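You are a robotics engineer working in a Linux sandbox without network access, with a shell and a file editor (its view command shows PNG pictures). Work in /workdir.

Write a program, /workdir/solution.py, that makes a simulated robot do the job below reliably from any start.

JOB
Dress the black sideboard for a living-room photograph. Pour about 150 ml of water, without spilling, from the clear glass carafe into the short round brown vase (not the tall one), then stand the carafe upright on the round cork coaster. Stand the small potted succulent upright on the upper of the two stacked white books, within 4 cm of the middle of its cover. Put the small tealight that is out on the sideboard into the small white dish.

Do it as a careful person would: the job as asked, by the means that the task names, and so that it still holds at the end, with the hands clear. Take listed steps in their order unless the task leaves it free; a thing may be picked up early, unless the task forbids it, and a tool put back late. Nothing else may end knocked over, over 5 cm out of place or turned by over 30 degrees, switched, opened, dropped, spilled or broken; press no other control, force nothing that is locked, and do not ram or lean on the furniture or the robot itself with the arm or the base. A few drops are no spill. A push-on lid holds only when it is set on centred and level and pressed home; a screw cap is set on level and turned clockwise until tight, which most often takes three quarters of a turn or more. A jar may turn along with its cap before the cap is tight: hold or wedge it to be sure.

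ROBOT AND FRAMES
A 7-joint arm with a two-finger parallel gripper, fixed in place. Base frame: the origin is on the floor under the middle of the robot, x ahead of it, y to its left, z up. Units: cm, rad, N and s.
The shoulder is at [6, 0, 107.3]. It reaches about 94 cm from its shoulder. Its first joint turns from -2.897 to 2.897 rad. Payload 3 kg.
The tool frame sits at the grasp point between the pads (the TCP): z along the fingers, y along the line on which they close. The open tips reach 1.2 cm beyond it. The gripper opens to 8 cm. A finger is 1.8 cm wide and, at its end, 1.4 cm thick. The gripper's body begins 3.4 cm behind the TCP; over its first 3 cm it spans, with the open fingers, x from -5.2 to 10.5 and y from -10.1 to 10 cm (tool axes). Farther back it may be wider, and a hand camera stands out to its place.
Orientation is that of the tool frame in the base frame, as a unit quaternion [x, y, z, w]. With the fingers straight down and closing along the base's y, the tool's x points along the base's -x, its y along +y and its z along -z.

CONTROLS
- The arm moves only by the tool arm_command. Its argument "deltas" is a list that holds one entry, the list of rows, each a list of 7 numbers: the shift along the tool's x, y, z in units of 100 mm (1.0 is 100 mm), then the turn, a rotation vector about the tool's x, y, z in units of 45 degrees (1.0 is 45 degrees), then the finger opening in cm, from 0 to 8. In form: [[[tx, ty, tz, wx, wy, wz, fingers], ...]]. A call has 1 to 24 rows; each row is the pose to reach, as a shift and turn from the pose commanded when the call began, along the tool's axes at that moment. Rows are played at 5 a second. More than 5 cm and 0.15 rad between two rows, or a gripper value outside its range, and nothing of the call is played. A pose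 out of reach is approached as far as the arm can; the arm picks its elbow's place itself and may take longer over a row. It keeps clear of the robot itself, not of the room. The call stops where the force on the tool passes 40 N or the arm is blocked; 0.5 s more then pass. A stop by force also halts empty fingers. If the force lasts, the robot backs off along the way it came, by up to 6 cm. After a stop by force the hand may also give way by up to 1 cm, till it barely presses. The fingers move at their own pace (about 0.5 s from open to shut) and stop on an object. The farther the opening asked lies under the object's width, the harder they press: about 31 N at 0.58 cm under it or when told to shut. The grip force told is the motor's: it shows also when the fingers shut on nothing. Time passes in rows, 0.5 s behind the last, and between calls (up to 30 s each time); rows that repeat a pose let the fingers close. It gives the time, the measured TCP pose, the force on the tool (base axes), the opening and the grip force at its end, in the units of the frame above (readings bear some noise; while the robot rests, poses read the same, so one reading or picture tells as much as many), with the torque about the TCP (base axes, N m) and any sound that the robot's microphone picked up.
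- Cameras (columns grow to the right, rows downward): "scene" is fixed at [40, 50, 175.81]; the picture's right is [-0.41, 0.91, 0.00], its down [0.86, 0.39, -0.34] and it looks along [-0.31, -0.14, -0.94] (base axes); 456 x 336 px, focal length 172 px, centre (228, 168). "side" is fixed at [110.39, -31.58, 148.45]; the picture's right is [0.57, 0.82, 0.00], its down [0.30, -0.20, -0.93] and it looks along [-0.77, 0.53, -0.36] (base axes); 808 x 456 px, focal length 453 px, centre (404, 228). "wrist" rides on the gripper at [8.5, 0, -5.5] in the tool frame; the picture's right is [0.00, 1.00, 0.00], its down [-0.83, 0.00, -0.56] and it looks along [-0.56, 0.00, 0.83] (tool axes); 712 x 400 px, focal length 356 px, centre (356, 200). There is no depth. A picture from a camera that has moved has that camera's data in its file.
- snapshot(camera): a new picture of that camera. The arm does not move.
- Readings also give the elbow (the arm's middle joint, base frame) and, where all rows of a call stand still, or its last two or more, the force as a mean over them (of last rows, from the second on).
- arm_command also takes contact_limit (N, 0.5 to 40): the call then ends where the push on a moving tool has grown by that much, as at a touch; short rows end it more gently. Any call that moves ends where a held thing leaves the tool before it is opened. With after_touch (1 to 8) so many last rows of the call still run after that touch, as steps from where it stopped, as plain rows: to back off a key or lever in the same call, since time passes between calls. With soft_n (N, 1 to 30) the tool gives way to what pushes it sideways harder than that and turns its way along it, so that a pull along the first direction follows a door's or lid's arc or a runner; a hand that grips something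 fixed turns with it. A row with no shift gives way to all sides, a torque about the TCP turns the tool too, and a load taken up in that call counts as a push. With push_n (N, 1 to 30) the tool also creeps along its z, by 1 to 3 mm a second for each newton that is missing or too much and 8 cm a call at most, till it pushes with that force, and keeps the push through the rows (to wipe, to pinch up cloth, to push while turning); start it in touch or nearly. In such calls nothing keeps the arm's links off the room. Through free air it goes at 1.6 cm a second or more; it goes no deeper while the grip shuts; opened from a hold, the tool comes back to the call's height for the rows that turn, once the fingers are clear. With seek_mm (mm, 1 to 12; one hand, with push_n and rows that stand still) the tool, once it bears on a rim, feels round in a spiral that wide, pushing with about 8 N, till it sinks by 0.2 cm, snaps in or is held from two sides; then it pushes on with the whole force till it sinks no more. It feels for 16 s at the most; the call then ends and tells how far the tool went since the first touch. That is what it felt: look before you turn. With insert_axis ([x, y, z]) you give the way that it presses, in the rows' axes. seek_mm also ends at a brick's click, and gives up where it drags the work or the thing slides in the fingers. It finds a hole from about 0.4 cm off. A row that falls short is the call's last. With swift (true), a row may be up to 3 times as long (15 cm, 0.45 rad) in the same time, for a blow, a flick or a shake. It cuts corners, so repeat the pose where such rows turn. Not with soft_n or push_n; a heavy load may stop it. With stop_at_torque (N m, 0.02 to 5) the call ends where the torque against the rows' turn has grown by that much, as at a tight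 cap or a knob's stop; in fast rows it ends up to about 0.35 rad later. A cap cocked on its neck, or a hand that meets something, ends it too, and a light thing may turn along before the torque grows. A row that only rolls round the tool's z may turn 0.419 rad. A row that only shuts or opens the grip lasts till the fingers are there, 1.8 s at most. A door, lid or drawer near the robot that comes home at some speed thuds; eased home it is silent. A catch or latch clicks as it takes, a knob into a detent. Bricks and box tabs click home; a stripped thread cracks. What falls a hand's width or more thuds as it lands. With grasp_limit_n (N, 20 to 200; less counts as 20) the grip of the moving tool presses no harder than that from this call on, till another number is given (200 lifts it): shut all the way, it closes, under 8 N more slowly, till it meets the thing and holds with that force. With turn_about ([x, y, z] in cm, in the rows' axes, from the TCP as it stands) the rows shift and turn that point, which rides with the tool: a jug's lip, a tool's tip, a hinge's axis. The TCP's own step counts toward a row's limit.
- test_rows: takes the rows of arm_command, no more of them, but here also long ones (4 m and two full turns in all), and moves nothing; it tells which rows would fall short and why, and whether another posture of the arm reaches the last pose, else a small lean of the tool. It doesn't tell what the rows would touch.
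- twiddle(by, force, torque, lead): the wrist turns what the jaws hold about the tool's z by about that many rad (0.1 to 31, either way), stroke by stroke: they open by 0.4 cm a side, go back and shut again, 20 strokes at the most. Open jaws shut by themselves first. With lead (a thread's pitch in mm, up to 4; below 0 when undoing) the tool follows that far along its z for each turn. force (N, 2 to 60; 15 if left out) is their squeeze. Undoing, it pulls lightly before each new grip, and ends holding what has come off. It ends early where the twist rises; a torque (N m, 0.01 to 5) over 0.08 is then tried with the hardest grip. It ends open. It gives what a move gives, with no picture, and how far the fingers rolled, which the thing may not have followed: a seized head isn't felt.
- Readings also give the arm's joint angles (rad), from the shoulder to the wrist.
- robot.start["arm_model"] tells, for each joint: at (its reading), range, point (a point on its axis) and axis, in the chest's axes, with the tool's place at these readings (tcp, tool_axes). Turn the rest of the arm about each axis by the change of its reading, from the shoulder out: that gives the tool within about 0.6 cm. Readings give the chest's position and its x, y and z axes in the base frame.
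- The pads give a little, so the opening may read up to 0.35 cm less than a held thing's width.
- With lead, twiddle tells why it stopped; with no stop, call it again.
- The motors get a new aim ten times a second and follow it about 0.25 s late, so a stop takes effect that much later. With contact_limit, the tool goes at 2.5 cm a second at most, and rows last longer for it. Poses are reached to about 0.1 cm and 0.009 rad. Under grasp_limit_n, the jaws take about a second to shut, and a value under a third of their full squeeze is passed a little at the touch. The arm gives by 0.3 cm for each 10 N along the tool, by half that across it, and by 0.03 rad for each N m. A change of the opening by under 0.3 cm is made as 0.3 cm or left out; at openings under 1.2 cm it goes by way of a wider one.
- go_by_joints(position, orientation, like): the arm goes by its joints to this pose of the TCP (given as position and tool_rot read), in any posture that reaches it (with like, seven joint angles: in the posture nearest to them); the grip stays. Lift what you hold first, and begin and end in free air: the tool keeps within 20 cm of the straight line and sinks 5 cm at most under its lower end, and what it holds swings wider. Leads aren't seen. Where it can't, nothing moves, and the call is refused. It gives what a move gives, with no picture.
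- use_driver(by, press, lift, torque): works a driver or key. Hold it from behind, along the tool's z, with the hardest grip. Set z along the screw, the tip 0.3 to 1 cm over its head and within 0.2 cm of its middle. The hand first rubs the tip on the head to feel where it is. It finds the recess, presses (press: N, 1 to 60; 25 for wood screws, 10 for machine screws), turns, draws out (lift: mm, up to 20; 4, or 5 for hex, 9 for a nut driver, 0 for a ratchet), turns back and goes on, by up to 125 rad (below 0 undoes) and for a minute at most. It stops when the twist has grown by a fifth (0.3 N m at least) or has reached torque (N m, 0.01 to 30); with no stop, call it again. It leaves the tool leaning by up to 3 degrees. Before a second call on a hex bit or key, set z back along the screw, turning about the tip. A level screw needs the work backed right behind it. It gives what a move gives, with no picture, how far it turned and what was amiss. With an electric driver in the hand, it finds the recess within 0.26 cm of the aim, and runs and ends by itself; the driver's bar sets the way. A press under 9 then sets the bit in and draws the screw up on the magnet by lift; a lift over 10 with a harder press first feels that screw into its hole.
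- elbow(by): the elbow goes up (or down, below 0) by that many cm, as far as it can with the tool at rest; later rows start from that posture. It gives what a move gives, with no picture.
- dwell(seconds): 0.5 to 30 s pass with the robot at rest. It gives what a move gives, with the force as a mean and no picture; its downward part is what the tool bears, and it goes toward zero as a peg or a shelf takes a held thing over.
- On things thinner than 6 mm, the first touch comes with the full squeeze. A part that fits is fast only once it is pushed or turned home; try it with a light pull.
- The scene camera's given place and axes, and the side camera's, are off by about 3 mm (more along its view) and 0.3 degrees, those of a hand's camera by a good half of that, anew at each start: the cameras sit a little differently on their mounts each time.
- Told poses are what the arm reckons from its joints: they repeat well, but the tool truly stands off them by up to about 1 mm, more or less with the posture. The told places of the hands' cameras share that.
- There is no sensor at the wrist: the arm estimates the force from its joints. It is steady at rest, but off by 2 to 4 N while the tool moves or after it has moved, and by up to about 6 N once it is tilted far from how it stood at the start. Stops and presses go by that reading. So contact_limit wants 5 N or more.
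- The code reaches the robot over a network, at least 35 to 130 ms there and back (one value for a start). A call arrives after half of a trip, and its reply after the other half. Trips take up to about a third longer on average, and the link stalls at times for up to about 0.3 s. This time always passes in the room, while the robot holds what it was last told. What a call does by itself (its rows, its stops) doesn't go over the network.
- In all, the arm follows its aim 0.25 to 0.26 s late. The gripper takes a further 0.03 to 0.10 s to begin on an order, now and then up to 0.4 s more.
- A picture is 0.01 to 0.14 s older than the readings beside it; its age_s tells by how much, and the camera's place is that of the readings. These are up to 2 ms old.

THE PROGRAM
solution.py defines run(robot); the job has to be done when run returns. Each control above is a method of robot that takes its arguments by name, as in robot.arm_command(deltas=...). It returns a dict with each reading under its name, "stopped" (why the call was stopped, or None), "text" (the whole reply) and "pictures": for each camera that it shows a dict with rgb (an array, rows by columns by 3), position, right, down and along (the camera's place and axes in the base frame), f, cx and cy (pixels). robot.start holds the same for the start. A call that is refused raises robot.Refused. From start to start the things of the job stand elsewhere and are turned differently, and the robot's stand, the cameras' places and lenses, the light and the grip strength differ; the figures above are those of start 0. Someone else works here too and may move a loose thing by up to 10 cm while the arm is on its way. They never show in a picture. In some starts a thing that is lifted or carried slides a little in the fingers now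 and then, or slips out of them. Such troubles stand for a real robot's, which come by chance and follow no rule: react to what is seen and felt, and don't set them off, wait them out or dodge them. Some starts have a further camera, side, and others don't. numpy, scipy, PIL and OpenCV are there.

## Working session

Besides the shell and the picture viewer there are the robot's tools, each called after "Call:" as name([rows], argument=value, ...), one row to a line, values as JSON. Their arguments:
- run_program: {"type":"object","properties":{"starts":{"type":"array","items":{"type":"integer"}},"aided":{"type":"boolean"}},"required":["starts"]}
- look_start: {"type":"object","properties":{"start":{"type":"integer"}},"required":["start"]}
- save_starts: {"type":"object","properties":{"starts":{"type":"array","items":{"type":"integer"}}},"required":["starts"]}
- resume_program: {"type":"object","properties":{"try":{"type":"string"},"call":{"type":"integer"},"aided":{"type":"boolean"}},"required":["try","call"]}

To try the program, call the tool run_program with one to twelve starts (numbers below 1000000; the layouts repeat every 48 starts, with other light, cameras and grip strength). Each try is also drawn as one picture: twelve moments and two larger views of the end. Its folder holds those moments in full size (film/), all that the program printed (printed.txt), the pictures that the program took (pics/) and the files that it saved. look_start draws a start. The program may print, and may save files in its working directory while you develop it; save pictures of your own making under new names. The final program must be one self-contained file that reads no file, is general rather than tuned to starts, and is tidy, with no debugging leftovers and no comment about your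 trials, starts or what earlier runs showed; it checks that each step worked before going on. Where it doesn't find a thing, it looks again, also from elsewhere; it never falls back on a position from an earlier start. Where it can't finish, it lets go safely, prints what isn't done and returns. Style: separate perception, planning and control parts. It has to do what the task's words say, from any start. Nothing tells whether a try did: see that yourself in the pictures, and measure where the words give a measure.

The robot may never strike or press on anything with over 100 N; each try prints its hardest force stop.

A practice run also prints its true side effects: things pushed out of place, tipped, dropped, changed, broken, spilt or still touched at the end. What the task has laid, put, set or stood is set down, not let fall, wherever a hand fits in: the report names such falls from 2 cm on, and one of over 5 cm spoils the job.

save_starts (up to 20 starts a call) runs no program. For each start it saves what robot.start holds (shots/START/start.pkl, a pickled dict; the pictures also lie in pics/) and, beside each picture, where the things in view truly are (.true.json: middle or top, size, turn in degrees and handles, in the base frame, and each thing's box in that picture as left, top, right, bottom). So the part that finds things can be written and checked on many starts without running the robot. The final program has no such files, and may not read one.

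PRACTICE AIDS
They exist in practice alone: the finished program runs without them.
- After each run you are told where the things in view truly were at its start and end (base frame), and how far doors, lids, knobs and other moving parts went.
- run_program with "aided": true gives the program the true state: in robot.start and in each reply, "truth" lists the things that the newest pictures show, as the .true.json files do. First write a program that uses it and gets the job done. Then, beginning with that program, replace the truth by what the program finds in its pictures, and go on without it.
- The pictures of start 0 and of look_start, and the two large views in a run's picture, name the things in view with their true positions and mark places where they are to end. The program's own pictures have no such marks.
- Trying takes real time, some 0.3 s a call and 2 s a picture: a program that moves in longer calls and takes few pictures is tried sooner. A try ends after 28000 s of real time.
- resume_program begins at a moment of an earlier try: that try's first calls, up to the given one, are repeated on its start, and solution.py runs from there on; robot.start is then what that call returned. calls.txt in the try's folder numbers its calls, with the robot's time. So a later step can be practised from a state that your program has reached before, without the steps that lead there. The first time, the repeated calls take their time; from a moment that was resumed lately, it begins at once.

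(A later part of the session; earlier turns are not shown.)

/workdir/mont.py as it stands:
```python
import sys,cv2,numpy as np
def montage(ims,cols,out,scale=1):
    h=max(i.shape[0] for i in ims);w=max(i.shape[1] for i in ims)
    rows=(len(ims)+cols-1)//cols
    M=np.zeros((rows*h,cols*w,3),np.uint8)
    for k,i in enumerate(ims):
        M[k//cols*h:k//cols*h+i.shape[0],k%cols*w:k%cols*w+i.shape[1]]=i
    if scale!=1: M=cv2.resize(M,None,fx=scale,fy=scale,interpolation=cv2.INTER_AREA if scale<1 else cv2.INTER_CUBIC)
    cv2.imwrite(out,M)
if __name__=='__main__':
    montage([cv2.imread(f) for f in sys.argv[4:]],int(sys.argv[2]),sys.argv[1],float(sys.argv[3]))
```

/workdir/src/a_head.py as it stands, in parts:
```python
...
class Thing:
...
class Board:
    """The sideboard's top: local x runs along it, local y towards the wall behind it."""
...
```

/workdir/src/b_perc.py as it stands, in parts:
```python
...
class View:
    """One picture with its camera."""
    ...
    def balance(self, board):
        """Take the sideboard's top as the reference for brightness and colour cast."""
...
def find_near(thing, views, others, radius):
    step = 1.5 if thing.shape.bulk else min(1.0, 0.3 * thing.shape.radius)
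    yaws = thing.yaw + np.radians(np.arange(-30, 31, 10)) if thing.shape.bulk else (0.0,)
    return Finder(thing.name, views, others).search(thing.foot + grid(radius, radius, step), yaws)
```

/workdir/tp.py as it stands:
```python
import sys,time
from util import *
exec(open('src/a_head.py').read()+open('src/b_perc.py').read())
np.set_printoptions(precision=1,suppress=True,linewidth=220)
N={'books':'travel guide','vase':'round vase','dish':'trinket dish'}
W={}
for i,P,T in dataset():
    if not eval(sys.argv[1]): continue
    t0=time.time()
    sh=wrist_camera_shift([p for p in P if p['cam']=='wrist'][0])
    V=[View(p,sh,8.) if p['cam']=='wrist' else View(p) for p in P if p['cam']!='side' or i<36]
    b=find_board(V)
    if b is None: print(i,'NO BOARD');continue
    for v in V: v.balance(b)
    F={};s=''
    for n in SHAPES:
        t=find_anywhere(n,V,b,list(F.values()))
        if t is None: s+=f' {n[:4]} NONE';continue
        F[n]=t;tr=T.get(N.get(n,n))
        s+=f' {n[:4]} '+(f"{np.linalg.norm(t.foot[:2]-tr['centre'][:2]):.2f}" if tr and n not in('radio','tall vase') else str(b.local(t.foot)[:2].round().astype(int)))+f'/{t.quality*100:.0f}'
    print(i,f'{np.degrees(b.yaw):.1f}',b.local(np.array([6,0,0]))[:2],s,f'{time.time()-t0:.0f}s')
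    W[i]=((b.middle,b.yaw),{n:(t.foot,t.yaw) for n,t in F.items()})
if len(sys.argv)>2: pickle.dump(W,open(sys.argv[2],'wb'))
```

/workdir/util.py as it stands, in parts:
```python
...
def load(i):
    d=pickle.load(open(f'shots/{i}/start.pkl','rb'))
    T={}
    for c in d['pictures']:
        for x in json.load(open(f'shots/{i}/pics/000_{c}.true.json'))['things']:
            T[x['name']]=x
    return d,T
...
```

View /workdir/v/a.jpg

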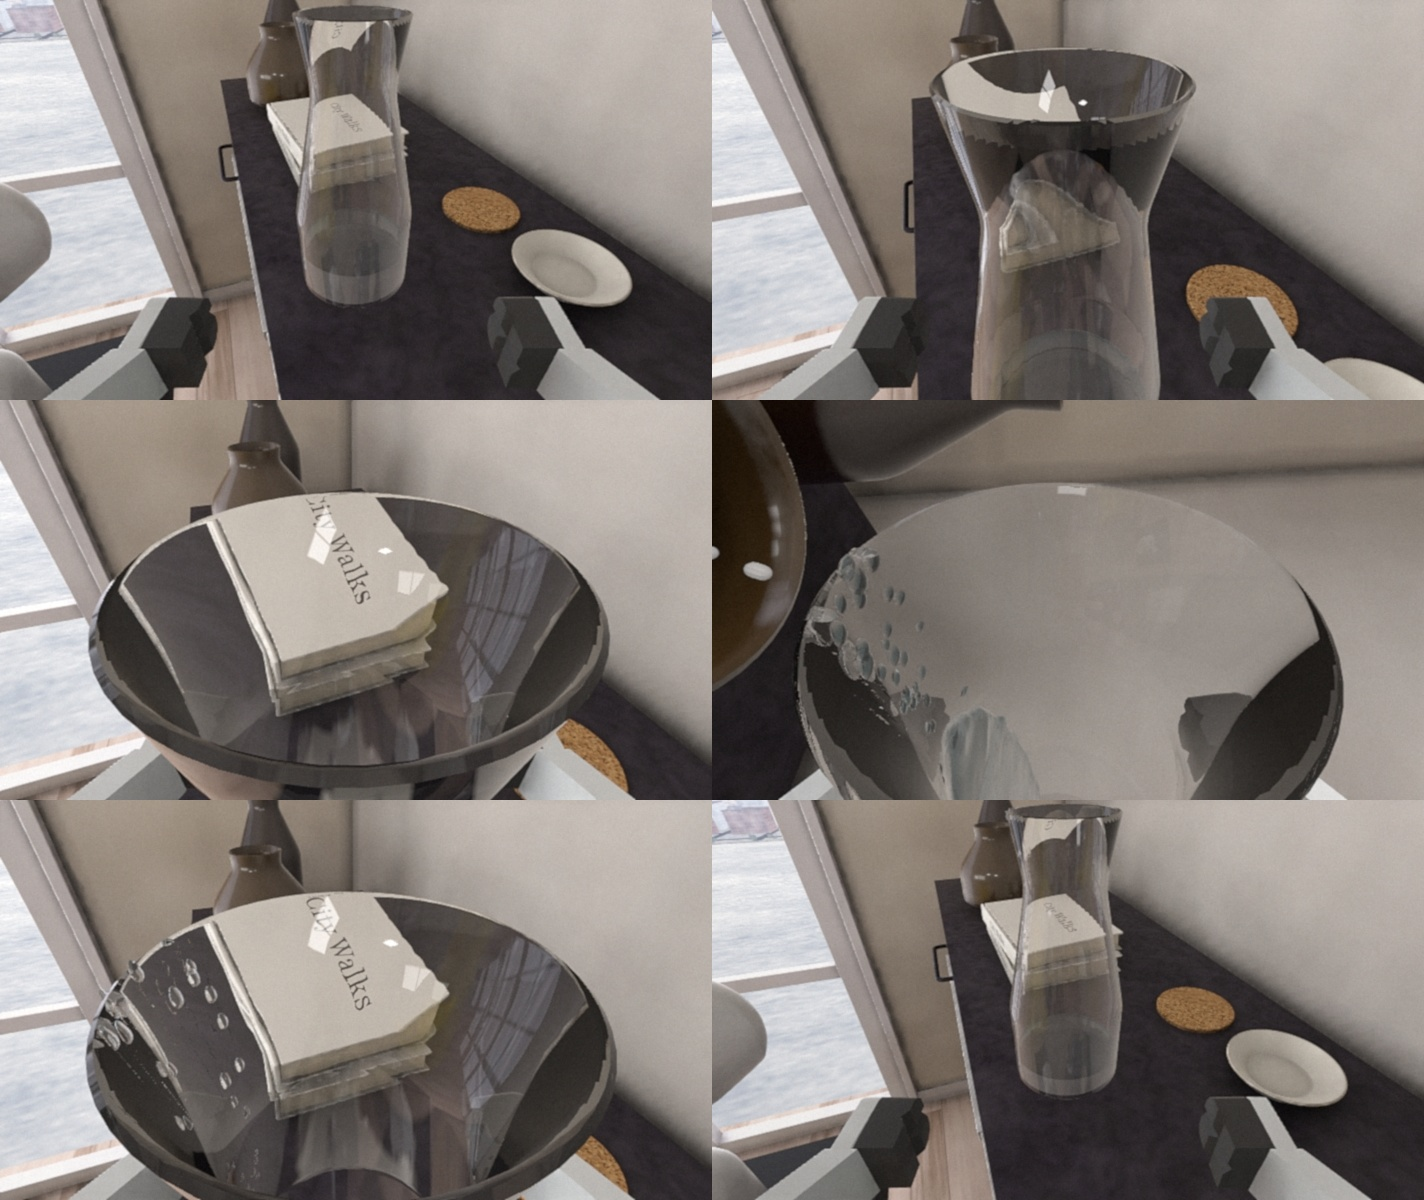

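```bash
cd /workdir && (python3 tp.py "i<36" w36.pkl > v/tp36.txt 2>&1 &) ; python3 tp.py "i>50" w12.pkl; sleep 60; cat v/tp36.txt
```

```text
101 -45.8 [ 20.8 -56.6]  radi [59  4]/45 book 0.18/76 succ 0.43/72 vase 0.18/52 tall [-56  -6]/46 cara 0.13/71 dish 0.18/91 coas 0.22/86 teal 0.14/89 9s
104 -45.5 [ 20.3 -56.3]  radi [54 10]/51 book 0.05/74 succ 0.19/66 vase 0.19/56 tall [-61   0]/42 cara 0.11/69 dish 0.18/90 coas 0.20/80 teal 0.08/89 8s
106 -45.5 [ 20.4 -60.5]  radi [54  9]/52 book 0.04/75 succ 0.20/72 vase 0.51/60 tall [-61  -1]/48 cara 0.10/70 dish 0.17/90 coas 0.18/84 teal 0.11/89 8s
111 -90.8 [ 11.8 -58.8]  radi [47  5]/60 book 0.06/70 succ 0.08/67 vase 0.26/65 tall [-68  -5]/56 cara 0.14/72 dish 0.13/88 coas 0.11/80 teal 0.09/90 9s
114 -45.2 [ 20.4 -61.6]  radi [64  4]/53 book 0.26/76 succ 0.18/68 vase 0.39/61 tall [-52  -5]/45 cara 0.18/74 dish 0.08/89 coas 0.15/78 teal 0.18/89 8s
115 -90.5 [ 11.4 -54.4]  radi [45  5]/57 book 0.23/71 succ 0.08/66 vase 0.75/56 tall [-70  -5]/48 cara 0.20/71 dish 0.14/89 coas 0.06/78 teal 0.17/88 8s
117 -45.0 [  9.9 -51.7]  radi [59  4]/47 book 0.20/72 succ 0.09/69 vase 0.31/62 tall [-57  -5]/50 cara 0.14/64 dish 0.10/88 coas 0.12/81 teal 0.14/88 8s
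120 -45.8 [ 11.1 -61.1]  radi [66  6]/45 book 0.12/78 succ 0.20/62 vase 0.32/62 tall [-50  -5]/50 cara 0.09/66 dish 0.09/88 coas 0.03/84 teal 0.06/84 10s
128 -90.0 [ 10.6 -54.4]  radi [46  4]/55 book 0.14/72 succ 0.02/69 vase 0.62/58 tall [-70  -4]/47 cara 0.03/68 dish 0.01/88 coas 0.06/79 teal 0.20/86 10s
131 -90.2 [ 10.9 -54.4]  radi [68  4]/47 book 0.20/66 succ 0.45/65 vase 0.13/47 tall [-47  -5]/48 cara 0.22/68 dish 0.33/88 coas 0.28/81 teal 0.22/88 10s
96 -45.0 [ 10.5 -56.6]  radi [54 -1]/52 book 0.19/72 succ 0.16/67 vase 0.42/56 tall [-61 -10]/49 cara 0.10/68 dish 0.19/88 coas 0.20/80 teal 0.08/87 9s
97 -90.8 [ 11.5 -49.5]  radi [50  5]/51 book 0.25/76 succ 0.09/70 vase 0.28/55 tall [-66  -6]/45 cara 0.17/62 dish 0.22/90 coas 0.15/81 teal 0.21/88 9s
0 -45.5 [ 10.  -57.1]  radi [54 -1]/56 book 0.28/68 succ 0.69/64 vase 0.50/50 tall [-61 -10]/50 cara 0.24/66 dish 0.43/79 coas 0.16/75 teal 0.71/73 4s
1 -89.8 [ 10.6 -48.8]  radi [50  5]/54 book 0.14/45 succ 0.14/67 vase 0.11/55 tall [-66  -3]/55 cara 0.20/65 dish 0.17/81 coas 0.15/76 teal 0.14/81 4s
2 -46.0 [ 11.2 -61.5]  radi [55 11]/57 book 0.26/67 succ 0.24/39 vase 0.13/56 tall [-60   1]/50 cara 0.46/70 dish 0.31/79 coas 0.36/74 teal 0.56/83 4s
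3 -45.0 [ 19.9 -61.5]  radi [58  4]/47 book 0.45/68 succ 0.05/62 vase 0.34/50 tall [-58  -5]/51 cara 0.16/60 dish 0.20/82 coas 0.17/74 teal 0.18/81 4s
4 -44.8 [ 14.8 -56.2]  radi [68  4]/48 book 0.57/65 succ 0.26/63 vase 0.38/50 tall [-47  -4]/45 cara 0.04/50 dish 0.04/81 coas 0.07/75 teal 0.17/80 4s
5 -45.8 [ 20.8 -56.7]  radi [61  4]/46 book 0.11/71 succ 0.50/62 vase 0.56/49 tall [-57  -6]/50 cara 0.19/63 dish 0.35/76 coas 0.27/76 teal 0.17/77 4s
6 -90.0 [ 16.  -54.1]  radi [54  8]/50 book 0.36/60 succ 0.39/67 vase 0.67/51 tall [-63   1]/50 cara 0.27/59 dish 0.41/81 coas 0.34/66 teal 0.22/80 4s
7 -45.2 [  9.8 -56.9]  radi [57  5]/50 book 0.12/72 succ 0.17/68 vase 0.58/49 tall [-59  -5]/55 cara 0.14/70 dish 0.22/86 coas 0.03/76 teal 0.28/84 4s
8 -45.8 [ 21.5 -56. ]  radi [56 11]/61 book 0.02/73 succ 0.68/48 vase 0.35/48 tall [-60   0]/49 cara 0.12/63 dish 0.17/81 coas 0.28/76 teal 0.09/80 4s
9 -46.2 [  1.8 -51.1]  radi [49  6]/43 book 0.16/52 succ 0.33/62 vase 0.32/50 tall [-67  -6]/49 cara 0.28/70 dish 0.18/79 coas 0.15/71 teal 0.18/81 4s
10 -45.5 [ 20.9 -61.1]  radi [55  9]/56 book 0.72/59 succ 0.26/63 vase 0.71/55 tall [-62  -1]/53 cara 0.10/59 dish 0.16/77 coas 0.21/64 teal 0.22/80 4s
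11 -45.8 [ 10.6 -51. ]  radi [47  5]/36 book 0.19/70 succ 0.37/60 vase 2.44/46 tall [-70  -4]/38 cara 0.26/65 dish 0.27/81 coas 0.30/76 teal 0.39/79 4s
12 -89.5 [  6.2 -50.1]  radi [44  3]/51 book 0.59/48 succ 0.54/61 vase 1.48/46 tall [-69  -5]/53 cara 0.54/60 dish 0.70/81 coas 0.71/74 teal 0.38/81 4s
13 -90.8 [ 14.9 -54.1]  radi [47  5]/52 book 0.22/67 succ 0.26/61 vase 0.41/51 tall [-70  -5]/45 cara 0.14/59 dish 0.27/82 coas 0.31/77 teal 0.20/81 4s
14 -90.0 [ 16.1 -54.1]  radi [46  5]/57 book 0.17/49 succ 0.12/65 vase 0.25/47 tall [-70  -4]/58 cara 0.12/66 dish 0.10/81 coas 0.13/71 teal 0.19/81 4s
15 NO BOARD
16 -90.0 [ 11.2 -48.5]  radi [46  4]/54 book 0.54/74 succ 0.52/67 vase 0.79/65 tall [-70  -3]/39 cara 0.44/70 dish 0.63/80 coas 0.50/75 teal 0.37/84 4s
17 -45.0 [ 14.9 -60.8]  radi [67  5]/48 book 0.41/69 succ 0.09/60 vase 0.29/46 tall [-50  -4]/53 cara 0.31/63 dish 0.25/81 coas 0.29/75 teal 0.28/80 4s
18 -45.0 [ 20.4 -62. ]  radi [66  4]/46 book 0.17/69 succ 0.30/52 vase 0.14/49 tall [-51  -5]/48 cara 0.41/64 dish 0.13/82 coas 0.42/71 teal 0.26/84 4s
19 -89.0 [  8.5 -54.4]  radi [44  3]/49 book 0.29/68 succ 0.41/60 vase 0.35/36 tall [-71  -3]/53 cara 0.27/64 dish 0.09/81 coas 0.21/64 teal 0.09/80 4s
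20 -45.8 [ 16.3 -56.3]  radi [71  4]/54 book 0.08/69 succ 0.63/63 vase 0.25/63 tall [-47  -5]/45 cara 0.15/65 dish 0.25/63 coas 0.24/75 teal 0.12/82 5s
21 -44.8 [ 10.2 -52.2]  radi [61  3]/47 book 0.17/70 succ 0.35/61 vase 0.80/46 tall [-57  -6]/45 cara 0.27/62 dish 0.35/81 coas 0.32/77 teal 0.46/74 4s
22 -89.8 [ 16.1 -54.5]  radi [54 12]/64 book 1.36/47 succ 0.41/67 vase 2.34/44 tall [-61   4]/45 cara 0.30/66 dish 0.35/81 coas 0.39/70 teal 0.16/81 4s
23 -45.8 [ 15.5 -55.9]  radi [54 11]/57 book 0.26/70 succ 0.61/59 vase 0.90/50 tall [-59   0]/45 cara NONE dish 0.20/70 coas 0.36/76 teal 0.41/61 5s
24 -44.5 [  8.6 -60. ]  radi [65  5]/45 book 0.38/51 succ 0.42/59 vase 0.42/59 tall [-51  -3]/46 cara NONE dish 0.33/70 coas 0.47/75 teal 0.60/78 4s
25 -90.0 [  6.4 -49. ]  radi [51  5]/52 book 0.22/65 succ 0.12/70 vase 0.43/54 tall [-66  -3]/48 cara 0.25/63 dish 0.22/82 coas 0.32/70 teal 0.25/81 4s
26 -46.0 [ 15.8 -56.1]  radi [61  5]/39 book 0.34/68 succ 0.65/58 vase 0.80/53 tall [-52  -5]/41 cara 0.30/56 dish 0.72/81 coas 0.83/60 teal 0.54/79 4s
27 -44.8 [ 14.8 -56.4]  radi [66  4]/43 book 0.38/66 succ 0.11/63 vase 0.20/45 tall [-49  -4]/57 cara 71.92/22 dish 0.21/80 coas 0.14/61 teal 0.24/80 4s
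28 -45.5 [ 10.4 -51.9]  radi [46  3]/51 book 0.27/66 succ 0.17/55 vase 0.64/50 tall [-69  -6]/46 cara 0.58/59 dish 0.11/80 coas 0.08/75 teal 0.12/79 3s
29 -45.2 [ -9.8 -51.7]  radi [45  4]/54 book 0.43/67 succ 0.20/65 vase 0.15/55 tall [-72  -5]/46 cara 0.08/47 dish 0.15/82 coas 0.09/74 teal 0.15/80 4s
30 -45.0 [ 10.  -51.4]  radi [55  7]/60 book 0.20/71 succ 0.75/45 vase 0.12/45 tall [-61  -1]/47 cara 0.15/67 dish 0.40/79 coas 0.35/76 teal 0.43/80 4s
31 -44.8 [ 14.3 -56.9]  radi [65  3]/46 book 0.03/67 succ 0.12/46 vase 0.60/45 tall [-52  -5]/49 cara 0.14/59 dish 0.04/79 coas 0.13/76 teal 0.27/80 4s
32 -90.0 [ 10.4 -54. ]  radi [46  5]/54 book 0.20/68 succ 0.45/61 vase 0.40/55 tall [-70  -4]/44 cara 0.29/57 dish 0.28/82 coas 0.61/75 teal 0.22/80 4s
33 -90.0 [ 11.3 -54. ]  radi [66  4]/31 book 0.29/69 succ 0.68/60 vase 0.56/58 tall [-49  -4]/42 cara 0.33/56 dish 0.69/81 coas 0.63/77 teal 0.55/72 4s
34 -45.0 [ 15.4 -61.5]  radi [69  3]/53 book 0.11/71 succ 0.53/62 vase 0.37/51 tall [-47  -5]/51 cara 0.21/65 dish 0.37/71 coas 0.40/67 teal 0.29/80 4s
35 -88.8 [ 11.4 -54.3]  radi [72  2]/56 book 0.31/73 succ 0.56/55 vase 0.68/45 tall NONE cara 0.31/55 dish 0.55/81 coas 0.42/72 teal 0.61/70 4s
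```

```bash
cd /workdir && cat > t2.py <<'E'
from util import *
exec(open('src/a_head.py').read()+open('src/b_perc.py').read())
np.set_printoptions(precision=2,suppress=True,linewidth=220)
for r in sorted(glob.glob('runs/009_*')):
    T=pickle.load(open(r+'/truth.pkl','rb'))[0]; i=int(r.split('start')[1])%48; _,T0=load(i)
    for n in T0:
        c=[T0[n]['centre']]+[t[n]['centre'] for t in T if n in t]
        if np.ptp(c,axis=0).max()>0.3: print(r,n,c)
d,T=load(0);m=d['arm_model'];print(np.array(m['point']),np.array(m['axis']),m['tcp'])
W=pickle.load(open('w36.pkl','rb'))
N={'books':'travel guide','vase':'round vase','dish':'trinket dish'}
ims=[]
for i in W:
    d,T=load(i);v=View(d['pictures']['scene']);b=Board(*W[i][0]);v.balance(b)
    F={n:Thing(n,*a) for n,a in W[i][1].items()}
    s=''
    for n in ('vase','coaster','carafe','tealight','succulent','dish','books'):
        if n not in F: continue
        t=find_near(F[n],[v],list(F.values()),11)
        s+=f' {n[:4]} '+('NONE   ' if t is None else f"{np.linalg.norm(t.foot[:2]-T[N.get(n,n)]['centre'][:2]):.2f}/{t.quality*100:.0f}")
    print(i,v.eye,s)
    if i<12: ims.append(v.rgb[...,::-1])
montage(ims,4,'v/a.jpg',1)
E
python3 t2.py
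```

```text
[[  6.     0.     0.  ]
 [  6.     0.     0.  ]
 [ -4.01 -11.04  27.87]
 [ -0.23  -4.78  31.7 ]
 [ 14.03  20.56  58.1 ]
 [ 14.03  20.56  58.1 ]
 [ 18.53  28.11  47.39]] [[ 0.    0.    1.  ]
 [-0.74  0.67  0.  ]
 [-0.32 -0.35  0.88]
 [-0.83  0.55 -0.08]
 [ 0.44  0.74  0.5 ]
 [-0.86  0.51  0.  ]
 [-0.   -0.   -1.  ]] [18.51, 28.1, 37.39]
0 [ 40.    50.   175.81]  vase 0.50/61 coas 0.62/77 cara 0.86/61 teal 0.34/80 succ 0.41/64 dish 0.45/81 book 0.75/76
1 [ 22.    50.   175.81]  vase 0.29/54 coas 0.34/77 cara 0.34/61 teal 0.75/78 succ 0.49/61 dish 0.51/81 book 1.11/73
2 [ 22.    50.   175.81]  vase 0.55/65 coas 0.19/76 cara 0.46/60 teal 0.17/78 succ 0.01/53 dish 0.31/80 book 0.64/76
3 [ 40.    50.   175.81]  vase 0.47/56 coas 0.40/77 cara 0.20/60 teal 0.39/80 succ 0.05/58 dish 0.36/81 book 0.10/77
4 [ 22.    50.   175.81]  vase 0.38/49 coas 0.32/76 cara 0.52/61 teal 0.76/80 succ 0.48/48 dish 0.55/81 book 0.07/75
5 [ 22.    65.   175.81]  vase 0.67/59 coas 0.64/77 cara 0.61/64 teal 0.74/80 succ 0.85/61 dish 1.03/78 book 0.42/77
6 [  5.   -65.   175.81]  vase 0.58/53 coas 0.49/76 cara 0.43/63 teal 0.30/80 succ 0.39/60 dish 0.50/80 book 2.68/59
7 [ 40.    50.   175.81]  vase 0.21/51 coas 0.28/76 cara 0.14/57 teal 0.49/80 succ 0.35/60 dish 0.22/80 book 0.29/75
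8 [ 22.    65.   175.81]  vase 0.60/50 coas 0.63/77 cara 0.47/62 teal 0.73/79 succ 0.91/57 dish 0.50/80 book 0.39/77
9 [ 22.    65.   175.81]  vase 0.17/52 coas 0.68/74 cara 0.79/60 teal 0.49/76 succ NONE    dish 0.62/79 book 0.16/76
10 [ 40.    50.   175.81]  vase 0.94/55 coas 0.72/76 cara 0.40/50 teal 0.54/80 succ 0.73/65 dish 0.73/81 book 0.76/74
11 [ 40.   -50.   175.81]  vase 2.10/52 coas 1.09/75 cara 1.01/61 teal 0.37/80 succ 0.95/57 dish 0.82/80 book 3.73/55
12 [ 40.   -50.   175.81]  vase 1.35/49 coas 0.60/76 cara 0.52/61 teal 0.27/80 succ 0.61/65 dish 0.52/80 book 1.18/61
13 [ 40.    50.   175.81]  vase 0.76/63 coas 0.87/77 cara 0.80/62 teal 1.26/79 succ 0.69/68 dish 1.12/81 book 0.39/72
14 [ 40.   -65.   175.81]  vase 1.28/47 coas 0.38/76 cara 0.28/62 teal 0.38/80 succ 0.45/60 dish 0.41/80 book 1.08/67
16 [  5.   -50.   175.82]  vase 1.47/45 coas 0.48/75 cara 0.26/63 teal 0.32/80 succ 0.51/60 dish 0.38/80 book 2.28/58
17 [ 22.    50.   175.81]  vase 0.29/50 coas 0.36/75 cara 0.35/61 teal 0.41/79 succ 0.47/49 dish 0.29/80 book 0.43/76
18 [ 22.    65.   175.81]  vase 0.32/61 coas 0.38/77 cara 0.47/66 teal 0.37/80 succ 1.14/48 dish 0.52/76 book 0.24/77
19 [ 40.   -50.   175.81]  vase 0.44/46 coas 0.62/75 cara 0.63/62 teal 0.47/80 succ 0.49/65 dish 0.44/81 book 1.13/70
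20 [ 22.    50.   175.81]  vase 0.52/59 coas 0.34/76 cara 0.15/60 teal 0.35/80 succ 0.50/58 dish 0.32/81 book 0.47/75
21 [ 22.    50.   175.81]  vase 0.82/48 coas 0.48/76 cara 0.53/55 teal 0.47/80 succ 0.76/65 dish 0.68/81 book 0.75/77
22 [ 40.   -65.   175.81]  vase 0.98/44 coas 0.51/75 cara 0.71/57 teal 0.75/79 succ 0.53/55 dish 0.78/80 book 0.86/65
23 [ 40.   -50.   175.81]  vase 0.62/48 coas 0.15/75 teal 0.22/79 succ 0.74/58 dish 0.20/78 book 0.26/47
24 [  5.    65.   175.81]  vase 0.44/59 coas 0.49/77 teal 0.19/78 succ 0.81/46 dish 0.22/81 book 0.79/72
25 [ 22.    65.   175.81]  vase 0.43/62 coas 0.32/76 cara 0.47/59 teal 0.44/74 succ 0.23/65 dish 0.47/80 book 0.64/62
26 [  5.    50.   175.81]  vase 0.33/50 coas 0.36/76 cara 0.39/49 teal 0.40/78 succ 0.87/42 dish 0.39/80 book 0.48/72
27 [ 40.    50.   175.82]  vase 0.15/51 coas 0.11/77 cara NONE    teal 0.09/80 succ 0.32/62 dish 0.04/81 book 0.11/77
28 [ 22.    50.   175.81]  vase 0.64/53 coas 0.84/76 cara 0.63/55 teal 0.91/80 succ 1.41/56 dish 1.01/80 book 0.54/75
29 [  5.    50.   175.82]  vase 0.21/61 coas 0.28/77 cara 0.17/66 teal 0.73/80 succ 0.48/58 dish 0.29/81 book 0.68/72
30 [ 22.    65.   175.81]  vase 0.39/59 coas 0.35/77 cara 0.35/56 teal 0.42/79 succ 0.40/56 dish 0.25/81 book 0.31/75
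31 [ 40.    50.   175.81]  vase 0.64/50 coas 0.44/78 cara 0.44/57 teal 0.43/80 succ 0.46/58 dish 0.37/81 book 0.50/76
32 [  5.    65.   175.81]  vase 0.40/52 coas 0.25/76 cara 0.29/66 teal 0.87/77 succ 0.24/73 dish 0.53/70 book 0.06/62
33 [ 22.    50.   175.81]  vase 0.11/63 coas 0.13/76 cara 0.25/57 teal 0.28/79 succ 0.68/59 dish 0.32/80 book 0.71/60
34 [ 40.    50.   175.81]  vase 0.32/53 coas 0.28/77 cara 0.50/55 teal 0.25/80 succ 0.25/64 dish 0.54/81 book 0.11/78
35 [ 22.   -50.   159.81]  vase 1.34/49 coas 0.49/76 cara 0.40/63 teal 0.26/81 succ 0.22/64 dish 0.58/80 book 1.44/60
```

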